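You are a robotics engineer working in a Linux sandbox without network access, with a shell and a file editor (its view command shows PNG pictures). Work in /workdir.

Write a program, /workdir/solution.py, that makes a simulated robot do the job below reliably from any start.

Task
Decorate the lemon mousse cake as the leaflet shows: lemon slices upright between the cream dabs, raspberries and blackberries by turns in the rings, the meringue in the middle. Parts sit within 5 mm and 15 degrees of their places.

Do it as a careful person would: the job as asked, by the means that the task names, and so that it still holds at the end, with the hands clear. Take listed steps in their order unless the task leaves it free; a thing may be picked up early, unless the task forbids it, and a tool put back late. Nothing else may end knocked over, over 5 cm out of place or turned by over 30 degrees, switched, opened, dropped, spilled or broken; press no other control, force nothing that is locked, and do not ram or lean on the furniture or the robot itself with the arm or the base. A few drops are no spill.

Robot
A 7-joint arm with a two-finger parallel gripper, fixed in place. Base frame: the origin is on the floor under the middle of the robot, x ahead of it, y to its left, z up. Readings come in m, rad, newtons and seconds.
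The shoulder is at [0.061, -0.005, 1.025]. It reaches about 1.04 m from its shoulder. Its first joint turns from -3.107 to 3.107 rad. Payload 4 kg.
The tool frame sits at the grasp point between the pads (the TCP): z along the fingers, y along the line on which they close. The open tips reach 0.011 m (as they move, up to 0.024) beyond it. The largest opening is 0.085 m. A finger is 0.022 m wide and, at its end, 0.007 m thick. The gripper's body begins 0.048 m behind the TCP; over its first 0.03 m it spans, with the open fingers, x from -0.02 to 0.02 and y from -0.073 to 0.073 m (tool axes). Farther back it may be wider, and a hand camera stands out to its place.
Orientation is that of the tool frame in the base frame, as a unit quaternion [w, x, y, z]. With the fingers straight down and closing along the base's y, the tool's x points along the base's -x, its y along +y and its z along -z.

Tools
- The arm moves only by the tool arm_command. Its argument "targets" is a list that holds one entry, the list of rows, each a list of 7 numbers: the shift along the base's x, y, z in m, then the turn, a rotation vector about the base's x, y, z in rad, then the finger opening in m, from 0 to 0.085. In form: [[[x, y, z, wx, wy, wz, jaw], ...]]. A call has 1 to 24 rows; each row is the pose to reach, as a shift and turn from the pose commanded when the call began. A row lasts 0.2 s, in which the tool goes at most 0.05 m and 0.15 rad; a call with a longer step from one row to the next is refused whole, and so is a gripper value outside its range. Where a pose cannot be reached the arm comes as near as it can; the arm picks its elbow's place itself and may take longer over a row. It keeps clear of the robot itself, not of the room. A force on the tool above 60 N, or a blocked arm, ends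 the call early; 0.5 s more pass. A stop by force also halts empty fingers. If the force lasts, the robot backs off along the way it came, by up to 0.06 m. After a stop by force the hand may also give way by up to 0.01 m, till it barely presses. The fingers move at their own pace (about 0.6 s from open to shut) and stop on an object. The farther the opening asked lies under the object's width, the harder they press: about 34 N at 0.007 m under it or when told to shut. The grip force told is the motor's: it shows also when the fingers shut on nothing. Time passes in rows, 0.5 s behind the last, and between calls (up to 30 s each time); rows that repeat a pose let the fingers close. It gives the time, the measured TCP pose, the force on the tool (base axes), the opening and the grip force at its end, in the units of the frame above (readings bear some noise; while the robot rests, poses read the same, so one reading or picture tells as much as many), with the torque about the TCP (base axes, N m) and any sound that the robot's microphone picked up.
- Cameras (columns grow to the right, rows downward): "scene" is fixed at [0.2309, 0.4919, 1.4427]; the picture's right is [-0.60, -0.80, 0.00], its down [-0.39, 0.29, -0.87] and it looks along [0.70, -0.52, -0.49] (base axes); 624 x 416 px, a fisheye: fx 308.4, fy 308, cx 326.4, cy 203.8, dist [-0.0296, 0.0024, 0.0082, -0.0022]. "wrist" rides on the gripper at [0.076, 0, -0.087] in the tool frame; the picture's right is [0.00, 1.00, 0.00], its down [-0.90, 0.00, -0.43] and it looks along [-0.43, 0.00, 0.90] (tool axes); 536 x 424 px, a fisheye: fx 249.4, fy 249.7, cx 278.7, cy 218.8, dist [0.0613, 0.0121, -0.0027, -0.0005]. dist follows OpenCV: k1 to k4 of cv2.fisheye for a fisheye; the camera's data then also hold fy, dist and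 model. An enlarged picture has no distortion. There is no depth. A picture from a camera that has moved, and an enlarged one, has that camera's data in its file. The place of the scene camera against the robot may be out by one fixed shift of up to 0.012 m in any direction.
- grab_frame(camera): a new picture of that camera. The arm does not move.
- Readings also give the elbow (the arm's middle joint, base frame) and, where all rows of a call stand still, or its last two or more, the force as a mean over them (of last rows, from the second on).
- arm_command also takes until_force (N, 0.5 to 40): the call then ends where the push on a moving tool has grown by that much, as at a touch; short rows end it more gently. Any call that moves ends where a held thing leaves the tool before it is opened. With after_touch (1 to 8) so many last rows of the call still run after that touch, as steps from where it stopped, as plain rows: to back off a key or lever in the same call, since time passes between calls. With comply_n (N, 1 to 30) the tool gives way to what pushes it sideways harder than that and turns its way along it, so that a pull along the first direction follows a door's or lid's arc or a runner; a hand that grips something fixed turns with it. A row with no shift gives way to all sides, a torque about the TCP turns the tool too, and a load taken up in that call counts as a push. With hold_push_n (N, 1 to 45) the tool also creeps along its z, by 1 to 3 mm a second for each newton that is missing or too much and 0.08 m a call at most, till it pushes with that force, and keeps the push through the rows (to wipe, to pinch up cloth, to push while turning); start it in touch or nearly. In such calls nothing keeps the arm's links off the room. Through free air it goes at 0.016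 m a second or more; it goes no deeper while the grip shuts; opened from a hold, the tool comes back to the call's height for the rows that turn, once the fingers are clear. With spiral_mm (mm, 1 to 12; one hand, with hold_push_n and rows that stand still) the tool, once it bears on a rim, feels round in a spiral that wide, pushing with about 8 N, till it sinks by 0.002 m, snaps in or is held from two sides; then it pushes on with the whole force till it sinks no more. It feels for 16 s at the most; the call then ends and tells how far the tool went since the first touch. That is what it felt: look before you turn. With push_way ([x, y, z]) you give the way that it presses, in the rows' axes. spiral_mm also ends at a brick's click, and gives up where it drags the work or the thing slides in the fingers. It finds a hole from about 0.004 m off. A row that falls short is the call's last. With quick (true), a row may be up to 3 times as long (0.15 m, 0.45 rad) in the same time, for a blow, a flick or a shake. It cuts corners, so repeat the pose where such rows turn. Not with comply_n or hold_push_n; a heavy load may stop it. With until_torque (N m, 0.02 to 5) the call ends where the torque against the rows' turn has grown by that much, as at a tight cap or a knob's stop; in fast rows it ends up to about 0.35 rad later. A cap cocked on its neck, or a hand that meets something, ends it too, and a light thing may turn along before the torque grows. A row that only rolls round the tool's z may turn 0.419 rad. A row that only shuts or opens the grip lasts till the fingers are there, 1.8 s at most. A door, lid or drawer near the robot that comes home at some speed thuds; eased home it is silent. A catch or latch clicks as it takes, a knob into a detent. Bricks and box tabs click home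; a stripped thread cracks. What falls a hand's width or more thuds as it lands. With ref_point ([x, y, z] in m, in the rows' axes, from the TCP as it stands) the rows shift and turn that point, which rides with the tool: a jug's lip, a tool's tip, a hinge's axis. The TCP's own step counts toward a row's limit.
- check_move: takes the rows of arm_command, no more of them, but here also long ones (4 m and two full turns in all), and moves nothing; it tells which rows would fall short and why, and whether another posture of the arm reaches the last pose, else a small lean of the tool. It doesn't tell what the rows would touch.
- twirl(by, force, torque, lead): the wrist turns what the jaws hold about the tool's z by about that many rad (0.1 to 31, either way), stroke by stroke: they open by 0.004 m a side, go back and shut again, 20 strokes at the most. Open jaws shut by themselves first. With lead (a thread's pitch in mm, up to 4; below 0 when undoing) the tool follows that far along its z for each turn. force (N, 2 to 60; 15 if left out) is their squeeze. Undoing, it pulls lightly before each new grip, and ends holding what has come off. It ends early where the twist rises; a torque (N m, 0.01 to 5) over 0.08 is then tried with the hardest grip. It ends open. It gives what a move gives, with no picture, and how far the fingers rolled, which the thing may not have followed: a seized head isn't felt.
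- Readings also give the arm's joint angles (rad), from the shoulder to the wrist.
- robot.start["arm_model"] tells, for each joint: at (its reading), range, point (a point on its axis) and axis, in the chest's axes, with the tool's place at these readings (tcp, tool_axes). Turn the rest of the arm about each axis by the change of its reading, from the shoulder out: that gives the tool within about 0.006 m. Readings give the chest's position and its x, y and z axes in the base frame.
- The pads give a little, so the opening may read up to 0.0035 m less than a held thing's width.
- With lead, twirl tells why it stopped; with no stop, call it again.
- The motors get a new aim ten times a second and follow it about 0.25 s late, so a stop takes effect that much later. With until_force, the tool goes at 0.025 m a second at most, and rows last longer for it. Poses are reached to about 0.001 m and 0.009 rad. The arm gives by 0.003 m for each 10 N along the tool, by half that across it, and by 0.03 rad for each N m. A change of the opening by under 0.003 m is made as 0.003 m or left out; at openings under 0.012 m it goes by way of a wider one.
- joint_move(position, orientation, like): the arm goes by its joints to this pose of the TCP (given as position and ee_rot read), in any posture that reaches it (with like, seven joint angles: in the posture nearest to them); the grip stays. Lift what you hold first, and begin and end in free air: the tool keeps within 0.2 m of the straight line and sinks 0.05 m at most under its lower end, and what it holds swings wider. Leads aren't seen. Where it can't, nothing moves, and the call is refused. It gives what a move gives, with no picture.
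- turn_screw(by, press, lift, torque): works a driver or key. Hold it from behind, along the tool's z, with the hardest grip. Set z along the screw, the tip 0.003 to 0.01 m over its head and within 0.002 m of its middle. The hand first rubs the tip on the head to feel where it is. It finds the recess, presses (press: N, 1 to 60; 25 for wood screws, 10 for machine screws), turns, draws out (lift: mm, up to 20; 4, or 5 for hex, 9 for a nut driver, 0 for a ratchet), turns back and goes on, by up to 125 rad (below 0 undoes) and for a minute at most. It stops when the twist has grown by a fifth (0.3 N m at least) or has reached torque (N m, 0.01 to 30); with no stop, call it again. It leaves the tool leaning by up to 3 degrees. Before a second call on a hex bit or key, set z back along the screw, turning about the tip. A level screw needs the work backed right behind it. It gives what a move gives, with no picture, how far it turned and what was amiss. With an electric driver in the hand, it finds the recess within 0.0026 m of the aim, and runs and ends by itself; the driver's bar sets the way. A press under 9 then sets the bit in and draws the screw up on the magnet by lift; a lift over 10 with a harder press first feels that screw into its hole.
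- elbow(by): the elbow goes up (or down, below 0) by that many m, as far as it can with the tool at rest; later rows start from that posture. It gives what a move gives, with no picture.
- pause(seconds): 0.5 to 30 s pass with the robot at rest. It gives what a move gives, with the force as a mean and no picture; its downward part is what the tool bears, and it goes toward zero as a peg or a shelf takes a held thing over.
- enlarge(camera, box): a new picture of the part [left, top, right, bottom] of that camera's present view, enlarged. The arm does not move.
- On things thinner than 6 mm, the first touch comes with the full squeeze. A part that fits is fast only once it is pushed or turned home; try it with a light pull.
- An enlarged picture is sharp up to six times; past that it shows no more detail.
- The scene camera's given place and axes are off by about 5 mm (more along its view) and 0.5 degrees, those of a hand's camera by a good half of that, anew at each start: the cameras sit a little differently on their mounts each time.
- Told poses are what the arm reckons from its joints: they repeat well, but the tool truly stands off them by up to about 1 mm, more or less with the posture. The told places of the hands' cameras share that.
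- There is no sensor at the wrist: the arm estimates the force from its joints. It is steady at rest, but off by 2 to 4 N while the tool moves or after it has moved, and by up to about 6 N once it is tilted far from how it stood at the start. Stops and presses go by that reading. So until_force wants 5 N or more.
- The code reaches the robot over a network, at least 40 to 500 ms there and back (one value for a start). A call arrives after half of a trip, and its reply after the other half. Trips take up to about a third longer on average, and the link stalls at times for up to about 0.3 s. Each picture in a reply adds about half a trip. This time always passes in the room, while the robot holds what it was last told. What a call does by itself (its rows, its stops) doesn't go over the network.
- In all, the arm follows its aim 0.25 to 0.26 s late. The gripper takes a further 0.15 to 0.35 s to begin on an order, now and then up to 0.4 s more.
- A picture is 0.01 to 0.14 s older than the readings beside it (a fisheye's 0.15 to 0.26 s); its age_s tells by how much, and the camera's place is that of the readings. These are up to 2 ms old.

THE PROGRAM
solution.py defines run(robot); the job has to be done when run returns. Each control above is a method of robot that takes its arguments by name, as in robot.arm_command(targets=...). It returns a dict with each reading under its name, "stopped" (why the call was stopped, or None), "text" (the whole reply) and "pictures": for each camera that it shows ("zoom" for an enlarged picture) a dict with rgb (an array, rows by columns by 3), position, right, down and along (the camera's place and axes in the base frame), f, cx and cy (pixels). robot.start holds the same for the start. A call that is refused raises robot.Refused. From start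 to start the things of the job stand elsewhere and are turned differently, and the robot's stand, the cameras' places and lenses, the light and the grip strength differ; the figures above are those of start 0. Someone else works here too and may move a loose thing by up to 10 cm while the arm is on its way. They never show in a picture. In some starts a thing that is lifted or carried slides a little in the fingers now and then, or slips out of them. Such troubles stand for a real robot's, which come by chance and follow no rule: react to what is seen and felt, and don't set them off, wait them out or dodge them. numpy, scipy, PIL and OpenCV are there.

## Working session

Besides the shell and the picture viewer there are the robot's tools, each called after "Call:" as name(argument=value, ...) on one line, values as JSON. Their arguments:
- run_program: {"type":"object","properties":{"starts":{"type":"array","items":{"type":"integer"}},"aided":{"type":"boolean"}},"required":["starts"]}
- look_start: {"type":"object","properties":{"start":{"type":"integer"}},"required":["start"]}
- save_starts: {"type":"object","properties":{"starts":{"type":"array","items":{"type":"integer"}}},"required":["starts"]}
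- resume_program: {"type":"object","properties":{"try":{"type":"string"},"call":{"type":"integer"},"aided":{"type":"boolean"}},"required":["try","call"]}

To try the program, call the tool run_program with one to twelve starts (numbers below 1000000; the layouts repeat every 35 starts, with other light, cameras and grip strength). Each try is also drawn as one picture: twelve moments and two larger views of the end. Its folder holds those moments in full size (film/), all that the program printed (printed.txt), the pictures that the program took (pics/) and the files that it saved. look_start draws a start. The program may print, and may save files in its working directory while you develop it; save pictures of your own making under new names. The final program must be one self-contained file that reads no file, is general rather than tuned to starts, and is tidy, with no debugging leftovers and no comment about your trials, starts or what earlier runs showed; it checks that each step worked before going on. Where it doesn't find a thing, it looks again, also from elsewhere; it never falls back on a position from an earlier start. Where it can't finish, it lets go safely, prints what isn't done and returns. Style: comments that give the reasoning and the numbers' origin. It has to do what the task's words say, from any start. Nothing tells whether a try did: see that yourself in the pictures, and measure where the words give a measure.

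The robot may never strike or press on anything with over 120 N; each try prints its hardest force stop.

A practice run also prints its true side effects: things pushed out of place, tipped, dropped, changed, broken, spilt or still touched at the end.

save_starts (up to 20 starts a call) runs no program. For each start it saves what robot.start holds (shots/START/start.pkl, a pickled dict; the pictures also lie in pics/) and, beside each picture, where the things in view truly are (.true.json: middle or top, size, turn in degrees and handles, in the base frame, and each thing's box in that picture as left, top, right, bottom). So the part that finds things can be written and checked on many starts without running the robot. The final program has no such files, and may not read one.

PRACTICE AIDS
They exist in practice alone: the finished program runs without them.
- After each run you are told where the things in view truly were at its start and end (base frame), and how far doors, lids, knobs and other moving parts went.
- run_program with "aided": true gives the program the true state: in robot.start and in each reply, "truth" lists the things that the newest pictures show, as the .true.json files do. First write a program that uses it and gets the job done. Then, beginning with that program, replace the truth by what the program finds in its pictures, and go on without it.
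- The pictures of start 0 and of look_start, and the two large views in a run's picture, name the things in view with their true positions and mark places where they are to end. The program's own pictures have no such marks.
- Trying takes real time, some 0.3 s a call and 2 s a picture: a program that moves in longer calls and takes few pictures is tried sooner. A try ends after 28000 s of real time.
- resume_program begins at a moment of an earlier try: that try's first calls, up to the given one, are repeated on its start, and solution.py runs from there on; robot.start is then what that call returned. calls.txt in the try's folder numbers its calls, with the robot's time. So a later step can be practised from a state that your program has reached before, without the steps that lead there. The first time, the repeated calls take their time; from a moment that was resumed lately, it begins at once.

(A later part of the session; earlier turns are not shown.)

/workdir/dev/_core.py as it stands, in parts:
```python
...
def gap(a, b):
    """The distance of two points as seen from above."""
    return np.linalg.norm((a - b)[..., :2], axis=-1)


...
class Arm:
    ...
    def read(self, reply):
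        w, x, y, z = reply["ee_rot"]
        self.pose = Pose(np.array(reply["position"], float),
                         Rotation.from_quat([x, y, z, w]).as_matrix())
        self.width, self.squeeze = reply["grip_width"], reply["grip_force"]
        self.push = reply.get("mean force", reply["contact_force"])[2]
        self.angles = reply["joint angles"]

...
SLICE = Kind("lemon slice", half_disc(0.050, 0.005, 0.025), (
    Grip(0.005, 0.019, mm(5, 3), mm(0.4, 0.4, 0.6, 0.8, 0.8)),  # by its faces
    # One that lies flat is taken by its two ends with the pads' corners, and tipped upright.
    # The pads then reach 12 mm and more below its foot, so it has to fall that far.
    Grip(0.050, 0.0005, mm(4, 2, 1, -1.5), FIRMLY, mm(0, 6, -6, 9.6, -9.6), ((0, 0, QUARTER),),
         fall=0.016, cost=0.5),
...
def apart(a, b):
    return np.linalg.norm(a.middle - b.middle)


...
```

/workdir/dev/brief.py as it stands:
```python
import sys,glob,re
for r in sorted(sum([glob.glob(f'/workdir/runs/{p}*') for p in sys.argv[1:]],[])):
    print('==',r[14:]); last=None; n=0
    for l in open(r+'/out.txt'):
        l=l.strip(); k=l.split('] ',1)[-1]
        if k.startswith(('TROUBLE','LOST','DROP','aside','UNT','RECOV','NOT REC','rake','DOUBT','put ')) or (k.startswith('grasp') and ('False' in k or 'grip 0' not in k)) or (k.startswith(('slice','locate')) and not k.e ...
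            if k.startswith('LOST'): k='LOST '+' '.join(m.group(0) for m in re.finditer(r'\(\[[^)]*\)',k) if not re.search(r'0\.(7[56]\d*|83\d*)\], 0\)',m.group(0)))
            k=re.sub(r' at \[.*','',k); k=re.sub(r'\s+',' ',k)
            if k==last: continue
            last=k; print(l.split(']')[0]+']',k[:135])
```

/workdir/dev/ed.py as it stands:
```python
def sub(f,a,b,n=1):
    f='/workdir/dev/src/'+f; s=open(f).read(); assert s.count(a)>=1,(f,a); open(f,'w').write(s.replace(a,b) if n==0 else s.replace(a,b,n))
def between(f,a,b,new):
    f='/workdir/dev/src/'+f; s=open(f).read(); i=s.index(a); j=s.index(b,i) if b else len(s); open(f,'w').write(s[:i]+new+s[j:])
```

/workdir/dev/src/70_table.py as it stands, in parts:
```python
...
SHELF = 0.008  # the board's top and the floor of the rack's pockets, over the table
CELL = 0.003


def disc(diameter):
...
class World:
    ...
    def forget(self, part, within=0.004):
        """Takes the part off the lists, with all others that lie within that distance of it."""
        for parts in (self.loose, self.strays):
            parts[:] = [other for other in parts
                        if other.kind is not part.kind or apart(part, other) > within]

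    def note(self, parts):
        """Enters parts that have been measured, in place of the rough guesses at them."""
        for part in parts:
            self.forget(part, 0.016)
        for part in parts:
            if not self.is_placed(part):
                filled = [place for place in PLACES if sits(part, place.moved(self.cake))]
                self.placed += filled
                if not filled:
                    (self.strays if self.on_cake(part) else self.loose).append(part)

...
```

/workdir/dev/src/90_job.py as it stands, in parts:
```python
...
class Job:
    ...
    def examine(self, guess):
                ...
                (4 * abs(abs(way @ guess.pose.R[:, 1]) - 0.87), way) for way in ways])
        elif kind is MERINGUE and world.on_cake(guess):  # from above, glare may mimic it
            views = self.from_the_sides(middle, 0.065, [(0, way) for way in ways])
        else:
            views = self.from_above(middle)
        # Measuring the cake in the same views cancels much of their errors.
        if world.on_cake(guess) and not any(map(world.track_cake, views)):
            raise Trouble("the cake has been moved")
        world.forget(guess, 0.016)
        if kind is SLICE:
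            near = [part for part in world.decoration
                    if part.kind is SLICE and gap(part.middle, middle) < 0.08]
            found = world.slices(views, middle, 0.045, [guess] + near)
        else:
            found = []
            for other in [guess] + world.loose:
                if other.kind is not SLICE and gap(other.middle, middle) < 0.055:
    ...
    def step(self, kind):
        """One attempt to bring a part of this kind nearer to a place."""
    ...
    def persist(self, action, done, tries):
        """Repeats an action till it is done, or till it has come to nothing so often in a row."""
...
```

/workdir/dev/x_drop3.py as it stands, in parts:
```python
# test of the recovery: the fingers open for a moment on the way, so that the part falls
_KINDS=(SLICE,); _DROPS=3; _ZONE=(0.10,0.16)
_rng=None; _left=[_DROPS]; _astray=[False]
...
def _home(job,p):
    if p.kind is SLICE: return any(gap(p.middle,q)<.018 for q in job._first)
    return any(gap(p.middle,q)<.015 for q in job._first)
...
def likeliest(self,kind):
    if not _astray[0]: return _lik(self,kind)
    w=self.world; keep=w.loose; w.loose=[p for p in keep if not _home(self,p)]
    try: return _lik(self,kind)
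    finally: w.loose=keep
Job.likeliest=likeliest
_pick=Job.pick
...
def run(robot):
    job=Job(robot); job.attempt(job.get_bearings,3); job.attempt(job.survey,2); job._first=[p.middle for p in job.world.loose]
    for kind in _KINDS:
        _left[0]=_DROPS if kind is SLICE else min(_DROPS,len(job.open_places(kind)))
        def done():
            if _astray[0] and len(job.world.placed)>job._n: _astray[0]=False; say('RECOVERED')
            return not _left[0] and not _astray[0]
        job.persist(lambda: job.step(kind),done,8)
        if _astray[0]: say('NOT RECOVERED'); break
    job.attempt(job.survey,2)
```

Call:
run_program(starts=[2,10,13,14,16,17], aided=true)

```text
start 2: the program ran to its end; ended at 398 s after 241 calls; force stops 0; side effects: none; picture: runs/023_start2/film.png
truly, at the start (base frame, m): lemon mousse cake middle [0.54, 0.275, 0.784], turned 32.0 degrees; lemon slice middle [0.403, 0.417, 0.76], turned -142.0 degrees; lemon slice middle [0.384, 0.442, 0.76], turned -142.0 degrees; lemon slice middle [0.365, 0.466, 0.76], turned -142.0 degrees; lemon slice middle [0.346, 0.491, 0.76], turned -142.0 degrees; lemon slice middle [0.327, 0.515, 0.76], turned -142.0 degrees; lemon slice middle [0.308, 0.54, 0.76], turned -142.0 degrees; raspberry middle [0.713, 0.11, 0.759], turned -176.0 degrees; blackberry middle [0.774, 0.143, 0.75], turned 138.0 degrees; raspberry middle [0.741, 0.171, 0.75], turned 135.0 degrees; blackberry middle [0.599, 0.095, 0.753], turned -43.0 degrees; raspberry middle [0.68, 0.145, 0.759], turned -150.0 degrees; blackberry middle [0.636, 0.062, 0.753], turned -166.0 degrees; toasted meringue middle [0.769, 0.069, 0.764], turned 135.0 degrees; china berry board middle [0.72, 0.083, 0.744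], turned -45.0 degrees
truly, at the end (base frame, m): lemon mousse cake middle [0.54, 0.275, 0.784], turned 32.0 degrees; lemon slice middle [0.477, 0.39, 0.742], turned -145.0 degrees; lemon slice middle [0.596, 0.31, 0.83], turned -148.0 degrees; lemon slice middle [0.432, 0.337, 0.751], turned 90.0 degrees; lemon slice middle [0.599, 0.243, 0.83], turned 152.0 degrees; lemon slice middle [0.504, 0.416, 0.752], turned 88.0 degrees; lemon slice middle [0.537, 0.342, 0.83], turned -88.0 degrees; raspberry middle [0.713, 0.11, 0.759], turned -176.0 degrees; blackberry middle [0.774, 0.143, 0.75], turned 138.0 degrees; raspberry middle [0.741, 0.171, 0.75], turned 135.0 degrees; blackberry middle [0.599, 0.095, 0.753], turned -43.0 degrees; raspberry middle [0.68, 0.145, 0.759], turned -150.0 degrees; blackberry middle [0.636, 0.062, 0.753], turned -166.0 degrees; toasted meringue middle [0.769, 0.069, 0.764], turned 135.0 degrees

start 10: the program ran to its end; ended at 404 s after 287 calls; force stops 0; side effects: none; picture: runs/023_start10/film.png
truly, at the start (base frame, m): lemon mousse cake middle [0.413, 0.457, 0.784], turned -43.0 degrees; lemon slice middle [0.251, 0.552, 0.76], turned -135.0 degrees; lemon slice middle [0.229, 0.574, 0.76], turned -135.0 degrees; lemon slice middle [0.208, 0.596, 0.76], turned -135.0 degrees; lemon slice middle [0.186, 0.618, 0.76], turned -135.0 degrees; lemon slice middle [0.164, 0.64, 0.76], turned -135.0 degrees; lemon slice middle [0.142, 0.661, 0.76], turned -135.0 degrees; raspberry middle [0.659, 0.128, 0.75], turned 45.0 degrees; blackberry middle [0.612, 0.302, 0.753], turned 49.0 degrees; raspberry middle [0.643, 0.268, 0.751], turned -23.0 degrees; blackberry middle [0.502, 0.224, 0.76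], turned -141.0 degrees; raspberry middle [0.553, 0.283, 0.758], turned -179.0 degrees; blackberry middle [0.709, 0.201, 0.753], turned 85.0 degrees; toasted meringue middle [0.625, 0.205, 0.764], turned 140.0 degrees
truly, at the end (base frame, m): lemon mousse cake middle [0.413, 0.457, 0.784], turned -43.0 degrees; lemon slice middle [0.429, 0.522, 0.83], turned 77.0 degrees; lemon slice middle [0.477, 0.478, 0.83], turned -163.0 degrees; lemon slice middle [0.297, 0.537, 0.741], turned -83.0 degrees; lemon slice middle [0.363, 0.504, 0.83], turned -43.0 degrees; lemon slice middle [0.164, 0.64, 0.76], turned -135.0 degrees; lemon slice middle [0.142, 0.661, 0.76], turned -135.0 degrees; raspberry middle [0.659, 0.128, 0.75], turned 45.0 degrees; blackberry middle [0.612, 0.302, 0.753], turned 49.0 degrees; raspberry middle [0.643, 0.268, 0.751], turned -23.0 degrees; blackberry middle [0.502, 0.224, 0.76], turned -141.0 degrees; raspberry middle [0.553, 0.283, 0.758], turned -179.0 degrees; blackberry middle [0.709, 0.201, 0.753], turned 85.0 degrees; toasted meringue middle [0.625, 0.205, 0.764], turned 140.0 degrees

start 13: the program ran to its end; ended at 410 s after 256 calls; force stops 0; side effects: none; picture: runs/023_start13/film.png
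truly, at the start (base frame, m): lemon mousse cake middle [0.53, 0.381, 0.784], turned -40.0 degrees; lemon slice middle [0.42, 0.508, 0.76], turned -136.0 degrees; lemon slice middle [0.398, 0.53, 0.76], turned -136.0 degrees; lemon slice middle [0.377, 0.552, 0.76], turned -136.0 degrees; lemon slice middle [0.355, 0.575, 0.76], turned -136.0 degrees; lemon slice middle [0.334, 0.597, 0.76], turned -136.0 degrees; lemon slice middle [0.312, 0.619, 0.76], turned -136.0 degrees; raspberry middle [0.727, 0.105, 0.751], turned -51.0 degrees; raspberry middle [0.737, 0.277, 0.758], turned 25.0 degrees; blackberry middle [0.835, 0.141, 0.76], turned -13.0 degrees; raspberry middle [0.769, 0.148, 0.758], turned 108.0 degrees; blackberry middle [0.682, 0.159, 0.753], turned -122.0 degrees; toasted meringue middle [0.804, 0.175, 0.764], turned 135.0 degrees
truly, at the end (base frame, m): lemon mousse cake middle [0.53, 0.381, 0.784], turned -40.0 degrees; lemon slice middle [0.465, 0.48, 0.752], turned -142.0 degrees; lemon slice middle [0.593, 0.403, 0.83], turned -160.0 degrees; lemon slice middle [0.455, 0.493, 0.742], turned -130.0 degrees; lemon slice middle [0.542, 0.447, 0.83], turned -100.0 degrees; lemon slice middle [0.417, 0.442, 0.742], turned 66.0 degrees; lemon slice middle [0.581, 0.337, 0.83], turned 140.0 degrees; raspberry middle [0.727, 0.105, 0.751], turned -51.0 degrees; blackberry middle [0.795, 0.257, 0.753], turned 55.0 degrees; raspberry middle [0.737, 0.277, 0.758], turned 25.0 degrees; blackberry middle [0.835, 0.141, 0.76], turned -13.0 degrees; raspberry middle [0.769, 0.148, 0.758], turned 108.0 degrees; blackberry middle [0.682, 0.159, 0.753], turned -122.0 degrees; toasted meringue middle [0.804, 0.175, 0.764], turned 135.0 degrees

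start 14: the program ran to its end; ended at 545 s after 345 calls; force stops 0; side effects: none; picture: runs/023_start14/film.png
truly, at the start (base frame, m): lemon mousse cake middle [0.494, 0.382, 0.784], turned -62.0 degrees; lemon slice middle [0.387, 0.543, 0.76], turned -131.0 degrees; lemon slice middle [0.364, 0.563, 0.76], turned -131.0 degrees; lemon slice middle [0.34, 0.584, 0.76], turned -131.0 degrees; lemon slice middle [0.317, 0.604, 0.76], turned -131.0 degrees; lemon slice middle [0.294, 0.625, 0.76], turned -131.0 degrees; lemon slice middle [0.27, 0.645, 0.76], turned -131.0 degrees; raspberry middle [0.663, 0.239, 0.759], turned -159.0 degrees; blackberry middle [0.598, 0.177, 0.753], turned -161.0 degrees; raspberry middle [0.805, 0.133, 0.75], turned 47.0 degrees; blackberry middle [0.675, 0.337, 0.75], turned 122.0 degrees; toasted meringue middle [0.751, 0.177, 0.764], turned 137.0 degrees; fruit slice rack middle [0.329, 0.594, 0.748], turned -41.0 degrees
truly, at the end (base frame, m): lemon mousse cake middle [0.494, 0.382, 0.784], turned -62.0 degrees; lemon slice middle [0.529, 0.439, 0.83], turned 58.0 degrees; lemon slice middle [0.364, 0.563, 0.76], turned -131.0 degrees; lemon slice middle [0.423, 0.509, 0.747], turned 121.0 degrees; lemon slice middle [0.462, 0.441, 0.83], turned -62.0 degrees; lemon slice middle [0.561, 0.379, 0.83], turned 178.0 degrees; lemon slice middle [0.436, 0.503, 0.742], turned -163.0 degrees; raspberry middle [0.663, 0.239, 0.759], turned -159.0 degrees; blackberry middle [0.772, 0.093, 0.75], turned -133.0 degrees; raspberry middle [0.669, 0.099, 0.751], turned -141.0 degrees; blackberry middle [0.598, 0.177, 0.753], turned -161.0 degrees; raspberry middle [0.805, 0.133, 0.75], turned 47.0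 degrees; blackberry middle [0.675, 0.337, 0.75], turned 122.0 degrees; toasted meringue middle [0.751, 0.177, 0.764], turned 137.0 degrees

start 16: the program ran to its end; ended at 428 s after 260 calls; force stops 0; side effects: none; picture: runs/023_start16/film.png
truly, at the start (base frame, m): lemon mousse cake middle [0.528, 0.454, 0.784], turned -50.0 degrees; lemon slice middle [0.393, 0.552, 0.76], turned -135.0 degrees; lemon slice middle [0.371, 0.574, 0.76], turned -135.0 degrees; lemon slice middle [0.349, 0.596, 0.76], turned -135.0 degrees; lemon slice middle [0.327, 0.618, 0.76], turned -135.0 degrees; lemon slice middle [0.305, 0.64, 0.76], turned -135.0 degrees; lemon slice middle [0.283, 0.661, 0.76], turned -135.0 degrees; raspberry middle [0.718, 0.123, 0.751], turned 15.0 degrees; blackberry middle [0.668, 0.169, 0.753], turned -43.0 degrees; raspberry middle [0.788, 0.252, 0.758], turned 175.0 degrees; blackberry middle [0.601, 0.254, 0.753], turned 6.0 degrees; raspberry middle [0.85, 0.201, 0.758], turned -135.0 degrees; blackberry middle [0.636, 0.2, 0.753], turned 162.0 degrees; toasted meringue middle [0.802, 0.214, 0.764], turned 128.0 degrees; china berry board middle [0.755, 0.234, 0.744], turned -52.0 degrees
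truly, at the end (base frame, m): lemon mousse cake middle [0.528, 0.454, 0.784], turned -50.0 degrees; lemon slice middle [0.551, 0.517, 0.83], turned 70.0 degrees; lemon slice middle [0.593, 0.465, 0.83], turned -170.0 degrees; lemon slice middle [0.436, 0.549, 0.742], turned -131.0 degrees; lemon slice middle [0.484, 0.505, 0.83], turned -50.0 degrees; lemon slice middle [0.283, 0.661, 0.76], turned -135.0 degrees; raspberry middle [0.718, 0.123, 0.751], turned 15.0 degrees; blackberry middle [0.668, 0.169, 0.753], turned -43.0 degrees; raspberry middle [0.788, 0.252, 0.758], turned 175.0 degrees; blackberry middle [0.601, 0.254, 0.753], turned 6.0 degrees; raspberry middle [0.85, 0.201, 0.758], turned -135.0 degrees; blackberry middle [0.636, 0.2, 0.753], turned 162.0 degrees; toasted meringue middle [0.802, 0.214, 0.764], turned 128.0 degrees; fruit slice rack middle [0.338, 0.607, 0.748], turned -45.0 degrees
truly, parts that move: cream bakery box right front ear turns from 90 (shut) to 0 (open) degrees: -0 at the start, -0 to -0 on the way, -0 at the end; cream bakery box right side turns from 90 (shut) to 0 (open) degrees: 0 at the start, 0 to 0 on the way, 0 at the end; cream bakery box right back ear turns from 90 (shut) to 0 (open) degrees: 0 at the start, 0 to 0 on the way, 0 at the end

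start 17: the program ran to its end; ended at 386 s after 267 calls; force stops 0; side effects: none; picture: runs/023_start17/film.png
truly, at the start (base frame, m): lemon mousse cake middle [0.476, 0.443, 0.784], turned 148.0 degrees; lemon slice middle [0.334, 0.558, 0.76], turned -142.0 degrees; lemon slice middle [0.315, 0.582, 0.76], turned -142.0 degrees; lemon slice middle [0.296, 0.607, 0.76], turned -142.0 degrees; lemon slice middle [0.277, 0.631, 0.76], turned -142.0 degrees; lemon slice middle [0.258, 0.655, 0.76], turned -142.0 degrees; lemon slice middle [0.239, 0.68, 0.76], turned -142.0 degrees; raspberry middle [0.697, 0.353, 0.75], turned 134.0 degrees; blackberry middle [0.576, 0.313, 0.75], turned -135.0 degrees; raspberry middle [0.793, 0.199, 0.75], turned 44.0 degrees; blackberry middle [0.677, 0.154, 0.753], turned 126.0 degrees; raspberry middle [0.799, 0.258, 0.751], turned -49.0 degrees; blackberry middle [0.663, 0.246, 0.761], turned 124.0 degrees; toasted meringue middle [0.733, 0.245, 0.764], turned 135.0 degrees; fruit slice rack middle [0.286, 0.619, 0.748], turned -52.0 degrees
truly, at the end (base frame, m): lemon mousse cake middle [0.476, 0.443, 0.784], turned 148.0 degrees; lemon slice middle [0.536, 0.474, 0.83], turned -153.0 degrees; lemon slice middle [0.479, 0.51, 0.83], turned -92.0 degrees; lemon slice middle [0.276, 0.63, 0.76], turned -142.0 degrees; lemon slice middle [0.382, 0.544, 0.752], turned -173.0 degrees; lemon slice middle [0.533, 0.408, 0.83], turned 147.0 degrees; raspberry middle [0.697, 0.353, 0.75], turned 134.0 degrees; blackberry middle [0.576, 0.313, 0.75], turned -135.0 degrees; raspberry middle [0.793, 0.199, 0.75], turned 44.0 degrees; blackberry middle [0.677, 0.154, 0.753], turned 126.0 degrees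; raspberry middle [0.799, 0.258, 0.751], turned -49.0 degrees; blackberry middle [0.663, 0.246, 0.761], turned 124.0 degrees; toasted meringue middle [0.733, 0.245, 0.764], turned 135.0 degrees
```

```bash
cd /workdir/dev && python brief.py 023 | grep -v "put [0-9]\|no longer in" | sed 's/the lemon slice/it/; s/ anew [0-9.]*//; s/TROUBLE/T/' | cut -c1-110 | grep -v "RECOV\|DROP" | head -60; grep -h "leads\|choose" ../runs/023_start2/out.txt | sed 's/array//g' | cut -c1-260 | head -8
```

```text
== 023_start10
[53 73] LOST 
[64 92] grasp True grip 1 cost 1.3993 held [ 0. 0. 23.1642] lean 0.0
[149 205] LOST ([0.3, 0.547, 0.753], 1)
[160 225] grasp True grip 1 cost 1.3725 held [ 0. 0. 23.1642] lean 0.0
[246 338] LOST ([0.297, 0.537, 0.741], 90)
== 023_start13
[4 24] UNTANGLE [-0.016 0.379 0.021 1.196 -0.002 1.567 0.007]
[52 93] LOST 
[127 200] LOST ([0.455, 0.493, 0.742], 90)
[202 309] LOST ([0.455, 0.493, 0.742], 90) ([0.417, 0.442, 0.742], 90)
[214 332] slice [0.4273 0.4359 0.7428] tilt 89 False err [-1.1 -1. 1. ] t90
[214 332] slice [0.4446 0.5006 0.7429] tilt 90 False err [-0.7 -0.4 0.9] t90
[214 332] T it cannot be got at
[220 347] slice [0.4273 0.4358 0.7429] tilt 89 False err [-1.1 -1.1 1.1] t90
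[220 347] slice [0.4446 0.5004 0.7429] tilt 90 False err [-0.7 -0.5 0.9] t90
[220 347] T it cannot be got at
== 023_start14
[49 74] LOST ([0.498, 0.596, 0.742], 90)
[60 94] slice [0.5084 0.5894 0.7434] tilt 90 False err [-0.3 -0.1 1.4] t90
[60 94] grasp False grip 2 cost 4.7724 held [ 0. 12.5 23.0965] lean 6.7486
[74 115] aside [0.1698 0.6462 0.7446] tilt 90.0
[94 149] slice [0.1692 0.6457 0.7433] tilt 90 False err [-0.3 -0.2 1.3] t90
[94 149] T it cannot be got at
[100 162] slice [0.1693 0.6459 0.7434] tilt 90 False err [-0.2 0. 1.4] t90
[100 162] grasp False grip 1 cost 3.9604 held [-9.3061 0. 19.5687] lean 54.0511
[115 190] aside [0.17 0.6043 0.7548] tilt 0.0
[201 320] LOST ([0.435, 0.504, 0.742], 90)
[254 407] T a move ended early: stopped in row 4: the held thing left the tool; the commanded pose is now the 
[263 416] LOST ([0.435, 0.504, 0.742], 90)
[304 476] LOST ([0.423, 0.509, 0.747], 90) ([0.436, 0.503, 0.742], 90)
== 023_start16
[48 84] LOST 
[59 103] grasp True grip 1 cost 1.8551 held [-0.0523 0. 23.1615] lean 6.0
[144 236] LOST ([0.457, 0.531, 0.768], 1)
[219 356] LOST ([0.436, 0.549, 0.742], 90)
== 023_start17
[49 68] LOST 
[124 172] LOST 
[176 256] T a move ended early: stopped in row 3: the held thing left the tool; the commanded pose is now the 
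[185 265] LOST 
[226 323] LOST 
== 023_start2
[49 79] LOST ([0.475, 0.384, 0.749], 52)
[124 197] LOST ([0.477, 0.39, 0.742], 90) ([0.432, 0.337, 0.751], 118)
[199 321] LOST ([0.477, 0.39, 0.742], 90) ([0.432, 0.337, 0.751], 118) ([0.504, 0.416, 0.752], 173)
[15 30] choose 0.4094 [0.4019 0.4228 0.7557]
[52 83] leads [(([0.474, 0.38 , 0.756]), 'err [-1.2 -3.9  7.9] t52'), (([0.632, 0.068, 0.756]), 'err [ 156.9 -316.1    7.9] t52'), (([0.399, 0.423, 0.756]), 'err [ 15.4 -19.1  -3.1] t0')]
[56 92] choose 1.5014 [0.3994 0.4229 0.7557]
[90 147] choose 0.3075 [0.3628 0.4731 0.7557]
[127 202] leads [(([0.474, 0.38 , 0.756]), 'err [-3.2 -9.9 14.9] t90'), (([0.632, 0.068, 0.756]), 'err [  35.9 -242.1  -73.1] t0'), (([0.399, 0.423, 0.756]), 'err [-77.6  32.9  14.9] t90'), (([0.458, 0.365, 0.756]), 'err [-18.9 -25.2  14.9] t90'), (([0.36 , 0.
[131 210] choose 1.5021 [0.3596 0.4748 0.7557]
[165 271] choose 0.3078 [0.3245 0.5237 0.7557]
[202 325] leads [(([0.474, 0.38 , 0.756]), 'err [-3.2 -9.9 14.9] t90'), (([0.632, 0.068, 0.756]), 'err [  32.9 -175.1  -73.1] t0'), (([0.399, 0.423, 0.756]), 'err [-77.6  32.9  14.9] t90'), (([0.458, 0.365, 0.756]), 'err [-18.9 -25.2  14.9] t90'), (([0.36 , 0.
```

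```bash
cd /workdir/dev && cat > /tmp/e.py <<'EOF'
from ed import *
sub('70_table.py','''                        if other.kind is not part.kind or apart(part, other) > within]''','''                        if other.kind is not part.kind or gap(part.middle, other.middle) > within]''')
sub('70_table.py','self.forget(part, 0.016)','self.forget(part, ROUGH)')
sub('90_job.py','world.forget(guess, 0.016)','world.forget(guess, ROUGH)')
sub('70_table.py','''CELL = 0.003
''','''CELL = 0.003
ROUGH = 0.018  # how far a guess from one distant view may be off; the slices stand 31 mm apart
''')
s=open('x_drop3.py').read()
s=s.replace("""    w=self.world; keep=w.loose; w.loose=[p for p in keep if not _home(self,p)]
""","""    w=self.world; keep=w.loose; w.loose=[p for p in keep if not _home(self,p)]
    self.leads=[p for p in self.leads if kind is not SLICE or not any(gap(p.middle,q)<.025 for q in self._all)]
    self.failed=[p for p in self.failed if kind is not SLICE or not any(gap(p.middle,q)<.025 for q in self._all)]
""")
s=s.replace("job._first=[p.middle for p in job.world.loose]","job._first=[p.middle for p in job.world.loose]; job._all=job._first[:]")
s=s.replace("_DROPS=3;","_DROPS=5;")
s=s.replace("        job.persist(lambda: job.step(kind),done,8)\n","        for _ in range(3):\n            job.persist(lambda: job.step(kind),done,8)\n            if job.planner.troubles>=7: break\n")
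open('x_drop3.py','w').write(s)
EOF
PYTHONPATH=. python /tmp/e.py; ./build.sh x_drop3.py
```

```text
(no output)
```

Call:
run_program(starts=[2,13,14,17], aided=true)

```text
start 2: the program ran to its end; ended at 771 s after 457 calls; force stops 0; side effects: none; picture: runs/024_start2/film.png
truly, at the start (base frame, m): lemon mousse cake middle [0.54, 0.275, 0.784], turned 32.0 degrees; lemon slice middle [0.403, 0.417, 0.76], turned -142.0 degrees; lemon slice middle [0.384, 0.442, 0.76], turned -142.0 degrees; lemon slice middle [0.365, 0.466, 0.76], turned -142.0 degrees; lemon slice middle [0.346, 0.491, 0.76], turned -142.0 degrees; lemon slice middle [0.327, 0.515, 0.76], turned -142.0 degrees; lemon slice middle [0.308, 0.54, 0.76], turned -142.0 degrees; raspberry middle [0.713, 0.11, 0.759], turned -176.0 degrees; blackberry middle [0.774, 0.143, 0.75], turned 138.0 degrees; raspberry middle [0.741, 0.171, 0.75], turned 135.0 degrees; blackberry middle [0.599, 0.095, 0.753], turned -43.0 degrees; raspberry middle [0.68, 0.145, 0.759], turned -150.0 degrees; blackberry middle [0.636, 0.062, 0.753], turned -166.0 degrees; toasted meringue middle [0.769, 0.069, 0.764], turned 135.0 degrees; china berry board middle [0.72, 0.083, 0.744], turned -45.0 degrees
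truly, at the end (base frame, m): lemon mousse cake middle [0.539, 0.275, 0.784], turned 32.0 degrees; lemon slice middle [0.595, 0.311, 0.83], turned -148.0 degrees; lemon slice middle [0.536, 0.342, 0.83], turned -88.0 degrees; lemon slice middle [0.598, 0.244, 0.83], turned 152.0 degrees; lemon slice middle [0.451, 0.338, 0.768], turned -114.0 degrees; lemon slice middle [0.327, 0.515, 0.76], turned -142.0 degrees; lemon slice middle [0.308, 0.54, 0.76], turned -142.0 degrees; raspberry middle [0.713, 0.11, 0.759], turned -176.0 degrees; blackberry middle [0.774, 0.143, 0.75], turned 138.0 degrees; raspberry middle [0.741, 0.171, 0.75], turned 135.0 degrees; blackberry middle [0.599, 0.095, 0.753], turned -43.0 degrees; raspberry middle [0.68, 0.145, 0.759], turned -150.0 degrees; blackberry middle [0.636, 0.062, 0.753], turned -166.0 degrees; toasted meringue middle [0.769, 0.069, 0.764], turned 135.0 degrees

start 13: the program ran to its end; ended at 1123 s after 705 calls; force stops 0; side effects: none; picture: runs/024_start13/film.png
truly, at the start (base frame, m): lemon mousse cake middle [0.53, 0.381, 0.784], turned -40.0 degrees; lemon slice middle [0.42, 0.508, 0.76], turned -136.0 degrees; lemon slice middle [0.398, 0.53, 0.76], turned -136.0 degrees; lemon slice middle [0.377, 0.552, 0.76], turned -136.0 degrees; lemon slice middle [0.355, 0.575, 0.76], turned -136.0 degrees; lemon slice middle [0.334, 0.597, 0.76], turned -136.0 degrees; lemon slice middle [0.312, 0.619, 0.76], turned -136.0 degrees; raspberry middle [0.727, 0.105, 0.751], turned -51.0 degrees; raspberry middle [0.737, 0.277, 0.758], turned 25.0 degrees; blackberry middle [0.835, 0.141, 0.76], turned -13.0 degrees; raspberry middle [0.769, 0.148, 0.758], turned 108.0 degrees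; blackberry middle [0.682, 0.159, 0.753], turned -122.0 degrees; toasted meringue middle [0.804, 0.175, 0.764], turned 135.0 degrees
truly, at the end (base frame, m): lemon mousse cake middle [0.53, 0.381, 0.784], turned -40.0 degrees; lemon slice middle [0.542, 0.447, 0.83], turned 80.0 degrees; lemon slice middle [0.593, 0.404, 0.83], turned 20.0 degrees; lemon slice middle [0.377, 0.552, 0.76], turned -136.0 degrees; lemon slice middle [0.355, 0.575, 0.76], turned -136.0 degrees; lemon slice middle [0.581, 0.339, 0.83], turned -40.0 degrees; lemon slice middle [0.424, 0.463, 0.746], turned 170.0 degrees; raspberry middle [0.727, 0.105, 0.751], turned -51.0 degrees; blackberry middle [0.795, 0.257, 0.753], turned 55.0 degrees; raspberry middle [0.737, 0.277, 0.758], turned 25.0 degrees; blackberry middle [0.835, 0.141, 0.76], turned -13.0 degrees; raspberry middle [0.769, 0.148, 0.758], turned 108.0 degrees; blackberry middle [0.682, 0.159, 0.753], turned -122.0 degrees; toasted meringue middle [0.804, 0.175, 0.764], turned 135.0 degrees

start 14: the program ran to its end; ended at 290 s after 185 calls; force stops 0; side effects: none; picture: runs/024_start14/film.png
truly, at the start (base frame, m): lemon mousse cake middle [0.494, 0.382, 0.784], turned -62.0 degrees; lemon slice middle [0.387, 0.543, 0.76], turned -131.0 degrees; lemon slice middle [0.364, 0.563, 0.76], turned -131.0 degrees; lemon slice middle [0.34, 0.584, 0.76], turned -131.0 degrees; lemon slice middle [0.317, 0.604, 0.76], turned -131.0 degrees; lemon slice middle [0.294, 0.625, 0.76], turned -131.0 degrees; lemon slice middle [0.27, 0.645, 0.76], turned -131.0 degrees; raspberry middle [0.663, 0.239, 0.759], turned -159.0 degrees; blackberry middle [0.598, 0.177, 0.753], turned -161.0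 degrees; raspberry middle [0.805, 0.133, 0.75], turned 47.0 degrees; blackberry middle [0.675, 0.337, 0.75], turned 122.0 degrees; toasted meringue middle [0.751, 0.177, 0.764], turned 137.0 degrees; fruit slice rack middle [0.329, 0.594, 0.748], turned -41.0 degrees
truly, at the end (base frame, m): lemon mousse cake middle [0.494, 0.382, 0.784], turned -62.0 degrees; lemon slice middle [0.529, 0.438, 0.83], turned -122.0 degrees; lemon slice middle [0.442, 0.49, 0.752], turned -153.0 degrees; lemon slice middle [0.34, 0.584, 0.76], turned -131.0 degrees; lemon slice middle [0.317, 0.604, 0.76], turned -131.0 degrees; lemon slice middle [0.294, 0.625, 0.76], turned -131.0 degrees; lemon slice middle [0.27, 0.645, 0.76], turned -131.0 degrees; raspberry middle [0.663, 0.239, 0.759], turned -159.0 degrees; blackberry middle [0.772, 0.093, 0.75], turned -133.0 degrees; raspberry middle [0.669, 0.099, 0.751], turned -141.0 degrees; blackberry middle [0.598, 0.177, 0.753], turned -161.0 degrees; raspberry middle [0.805, 0.133, 0.75], turned 47.0 degrees; blackberry middle [0.675, 0.337, 0.75], turned 122.0 degrees; toasted meringue middle [0.751, 0.177, 0.764], turned 137.0 degrees

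start 17: the program ran to its end; ended at 434 s after 307 calls; force stops 0; side effects: none; picture: runs/024_start17/film.png
truly, at the start (base frame, m): lemon mousse cake middle [0.476, 0.443, 0.784], turned 148.0 degrees; lemon slice middle [0.334, 0.558, 0.76], turned -142.0 degrees; lemon slice middle [0.315, 0.582, 0.76], turned -142.0 degrees; lemon slice middle [0.296, 0.607, 0.76], turned -142.0 degrees; lemon slice middle [0.277, 0.631, 0.76], turned -142.0 degrees; lemon slice middle [0.258, 0.655, 0.76], turned -142.0 degrees; lemon slice middle [0.239, 0.68, 0.76], turned -142.0 degrees; raspberry middle [0.697, 0.353, 0.75], turned 134.0 degrees; blackberry middle [0.576, 0.313, 0.75], turned -135.0 degrees; raspberry middle [0.793, 0.199, 0.75], turned 44.0 degrees; blackberry middle [0.677, 0.154, 0.753], turned 126.0 degrees; raspberry middle [0.799, 0.258, 0.751], turned -49.0 degrees; blackberry middle [0.663, 0.246, 0.761], turned 124.0 degrees; toasted meringue middle [0.733, 0.245, 0.764], turned 135.0 degrees; fruit slice rack middle [0.286, 0.619, 0.748], turned -52.0 degrees
truly, at the end (base frame, m): lemon mousse cake middle [0.475, 0.444, 0.784], turned 148.0 degrees; lemon slice middle [0.315, 0.582, 0.76], turned -142.0 degrees; lemon slice middle [0.296, 0.607, 0.76], turned -142.0 degrees; lemon slice middle [0.277, 0.631, 0.76], turned -142.0 degrees; lemon slice middle [0.258, 0.655, 0.76], turned -142.0 degrees; lemon slice middle [0.239, 0.68, 0.76], turned -142.0 degrees; raspberry middle [0.697, 0.353, 0.75], turned 134.0 degrees; blackberry middle [0.576, 0.313, 0.75], turned -135.0 degrees; raspberry middle [0.793, 0.199, 0.75], turned 44.0 degrees; blackberry middle [0.677, 0.154, 0.753], turned 126.0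 degrees; raspberry middle [0.799, 0.258, 0.751], turned -49.0 degrees; blackberry middle [0.663, 0.246, 0.761], turned 124.0 degrees; toasted meringue middle [0.733, 0.245, 0.764], turned 135.0 degrees
```

```bash
cd /workdir/dev && python brief.py 024 | grep -v "put [0-9]\|no longer in" | sed 's/the lemon slice/it/; s/ anew [0-9.]*//; s/TROUBLE/T/' | cut -c1-110 
```

```text
== 024_start13
[4 24] UNTANGLE [-0.012 0.375 0.033 1.201 -0.009 1.562 0.016]
[30 66] T a move ended early: stopped in row 3: the held thing left the tool; the commanded pose is now the me
[39 75] LOST 
[61 112] DROP 0.122
[80 133] LOST 
[91 151] grasp True grip 1 cost 2.4518 held [ 9.6 0. 23.1642] lean 0.0
[146 234] RECOVERED
[162 261] DROP 0.151
[181 282] LOST ([0.444, 0.477, 0.742], 90)
[192 300] slice [0.4342 0.4855 0.7426] tilt 90 False err [-1.6 -0.9 0.6] t90
[192 300] grasp False grip 1 cost 5.8609 held [10.1 -0. 19.1642] lean 0.4175
[206 328] aside [0.204 0.6447 0.744 ] tilt 90.0
[227 365] slice [0.2043 0.6446 0.7425] tilt 90 False err [-1.2 -0.6 0.5] t90
[227 365] grasp False grip 1 cost 3.8437 held [-9.35 0. 19.5972] lean 59.7258
[236 382] aside [0.1618 0.6028 0.7525] tilt 0.0
[257 421] slice [0.1598 0.6039 0.7428] tilt 90 False err [-1. -0.8 0.8] t90
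[257 421] grasp False grip 1 cost 5.508 held [ 5.5955 0. 22.9581] lean 36.1856
[292 471] aside [0.078 0.6448 0.7534] tilt 0.0
[339 552] RECOVERED
[353 573] T a move ended early: stopped in row 4: the held thing left the tool; the commanded pose is now the 
[362 582] LOST 
[384 618] DROP 0.132
[403 639] LOST ([0.442, 0.494, 0.748], 72)
[414 660] slice [0.4466 0.4829 0.7446] tilt 72 False err [-0.9 -0.6 0.5] t72
[414 660] grasp False grip 1 cost 3.8647 held [-0.433 0. 22.9142] lean 12.5696
[452 712] aside [0.2041 0.645 0.7451] tilt 90.0
[473 749] slice [0.2044 0.6443 0.7427] tilt 90 False err [-0.1 -0.8 0.6] t90
[473 749] grasp False grip 1 cost 4.0208 held [-9.3061 0. 19.5687] lean 54.3987
[492 778] aside [0.1618 0.6026 0.7543] tilt 0.0
[543 864] RECOVERED
[560 892] DROP 0.141
[579 912] LOST ([0.426, 0.464, 0.746], 97)
[590 933] slice [0.4281 0.4753 0.7479] tilt 97 False err [-0.8 -0.8 0.5] t97
[590 933] T it cannot be got at
[596 948] slice [0.4282 0.4752 0.748 ] tilt 97 False err [-0.6 -0.9 0.5] t97
[596 948] T it cannot be got at
[602 962] slice [0.4282 0.4752 0.7475] tilt 96 False err [-0.7 -0.9 0.3] t97
[602 962] grasp False grip 2 cost 15.5206 held [ -6. -12.5 23.0965] lean 49.7209
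[633 1007] LOST ([0.425, 0.463, 0.746], 97)
[645 1028] T it is not where it seemed
[661 1055] slice [0.4265 0.4744 0.7483] tilt 98 False err [-1. -0.7 0.7] t97
[661 1055] T it cannot be got at
[671 1077] slice [0.4269 0.4743 0.748 ] tilt 97 False err [-0.7 -0.8 0.5] t97
[671 1077] grasp False grip 2 cost 15.3171 held [ -6. -12.5 23.0965] lean 49.4041
[692 1108] NOT RECOVERED
[701 1117] LOST ([0.424, 0.463, 0.746], 98)
== 024_start14
[30 53] DROP 0.107
[49 74] LOST 
[88 132] RECOVERED
[105 159] DROP 0.123
[124 180] LOST 
[135 199] T it is not where it seemed
[183 285] NOT RECOVERED
== 024_start17
[30 49] DROP 0.104
[49 68] LOST 
[60 85] T it is not where it seemed
[90 130] grasp True grip 1 cost 2.8128 held [-9.496 0. 23.1533] lean 12.375
[137 187] LOST 
[152 213] grasp True grip 1 cost 3.2564 held [ 9.496 -0. 23.1533] lean 12.2345
[198 273] LOST 
[214 303] grasp True grip 1 cost 2.8868 held [-9.496 0. 23.1533] lean 12.1035
[254 351] LOST 
[270 377] grasp False grip 1 cost 7.1982 held [ 9.4455 -0. 23.1397] lean 17.4243
[285 402] aside [0.1945 0.5817 0.7455] tilt 0.0
[295 420] NOT RECOVERED
[304 428] LOST 
== 024_start2
[30 57] DROP 0.119
[49 79] LOST ([0.475, 0.383, 0.749], 50)
[61 104] slice [0.4704 0.3914 0.7425] tilt 50 False err [-0.2 -0. 1.6] t50
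[61 104] grasp False grip 1 cost 2.5019 held [-0.3716 0. 20.4988] lean 1.7399
[85 147] aside [0.4683 0.5385 0.7497] tilt 0.0
[135 224] RECOVERED
[150 252] T a move ended early: stopped in row 4: the held thing left the tool; the commanded pose is now the 
[159 262] LOST 
[182 312] DROP 0.105
[201 334] LOST 
[240 402] RECOVERED
[257 433] DROP 0.136
[276 454] LOST 
[314 522] RECOVERED
[331 555] DROP 0.112
[350 577] LOST 
[362 603] T it is not where it seemed
[368 617] grasp True grip 1 cost 2.5712 held [-9.496 0. 23.1533] lean 11.9979
[414 682] LOST 
[427 713] T it is not where it seemed
[455 766] NOT RECOVERED
```

```bash
cd /workdir/dev && cat > t_slip.py <<'EOF'
import glob,re,numpy as np,collections
R=[]
for f in sorted(glob.glob('/workdir/runs/0[12]*/out.txt')):
    run=f.split('/')[-2]
    if run<'015': continue
    cur=None; k=0
    for l in open(f):
        t=l.split('] ',1)[-1].strip()
        m=re.match(r'close (\S+) (\S+) \[(.*)\]',t)
        if m:
            w=float(m[1]); F=np.mean([float(x) for x in m[3].split(',')])
            if F>0.5: k+=1; cur=dict(run=run,k=k,w=w,F=F,slip=0,z=None,z0=None,row=''); R.append(cur)
        elif cur:
            e=re.search(r'err \[(.*?)\]',t)
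            if t.startswith('lifted') and e: cur['z0']=float(e[1].split()[2])
            if t.startswith('DROP'): cur['slip']=-1; cur=None
            elif 'left the tool' in t or 'no longer' in t: cur['slip']=1; cur['row']=(re.search(r'row (\d+)',t) or [0,'?'])[1]; cur=None
            elif t.startswith('over') and e: cur['z']=float(e[1].split()[2])
            elif t.startswith('pushes'): cur=None
def kind(r): return 'slice' if r['w']<.006 else 'berry' if r['w']<.022 else 'mer' if .028<r['w']<.032 else 'other'
for K in ('slice','berry','mer','other'):
    for lo,hi in ((0,1.5),(1.5,4),(4,12),(12,99)):
        Q=[r for r in R if kind(r)==K and lo<=r['F']<hi]
        if Q: print(K,lo,hi,'n',len(Q),'forced',sum(r['slip']<0 for r in Q),'slips',sum(r['slip']>0 for r in Q),'slides',[round(r['z']-r['z0'],1) for r in Q if r['z'] is not None and r['z0'] is not None and abs(r['z']-r['z0'])>2])
print([(r['run'],r['k'],round(r['F'],1),r['row']) for r in R if r['slip']>0 and kind(r)=='slice'])
print([(r['run'],r['k'],round(r['F'],1)) for r in R if r['z'] is not None and r['z0'] is not None and abs(r['z']-r['z0'])>2])
EOF
python t_slip.py | sed 's/np.float64//g'
```

```text
slice 0 1.5 n 8 forced 5 slips 0 slides []
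slice 1.5 4 n 123 forced 46 slips 8 slides [3.5, 2.4, 3.8]
slice 4 12 n 131 forced 29 slips 6 slides [2.2, 2.5, 3.0, 2.3, 2.3, 2.2, 3.4, 3.4]
slice 12 99 n 50 forced 13 slips 1 slides [4.9, 2.2]
berry 0 1.5 n 215 forced 6 slips 0 slides [-24.7]
berry 1.5 4 n 5 forced 0 slips 0 slides []
mer 0 1.5 n 3 forced 1 slips 0 slides []
mer 1.5 4 n 23 forced 2 slips 0 slides []
other 0 1.5 n 62 forced 0 slips 9 slides []
other 1.5 4 n 1 forced 0 slips 0 slides []
[('015_start1', 5, (3.3), '4'), ('016_start17', 5, (5.8), '3'), ('016_start4', 6, (2.8), '7'), ('016_start4', 8, (2.7), '4'), ('018_start13', 3, (6.1), '4'), ('018_start25', 5, (35.0), '5'), ('020_start4', 7, (2.5), '4'), ('021_start1', 7, (3.2), '4'), ('022_start4', 3, (2.8), '6'), ('022_start4', 4, (3.3), '4'), ('023_start14', 7, (5.7), '4'), ('023_start17', 5, (6.0), '3'), ('024_start13', 1, (4.7), '3'), ('024_start13', 9, (5.4), '4'), ('024_start2', 4, (3.4), '4')]
[('016_start2', 4, (3.6)), ('016_start2', 5, (4.0)), ('016_start25', 3, (5.9)), ('016_start25', 5, (5.8)), ('016_start25', 12, (0.5)), ('018_start16', 2, (4.9)), ('018_start25', 3, (34.7)), ('018_start25', 6, (35.4)), ('018_start7', 4, (5.1)), ('021_start2', 7, (3.8)), ('021_start4', 5, (2.6)), ('022_start14', 2, (5.7)), ('022_start16', 4, (4.6)), ('023_start14', 9, (5.9))]
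```

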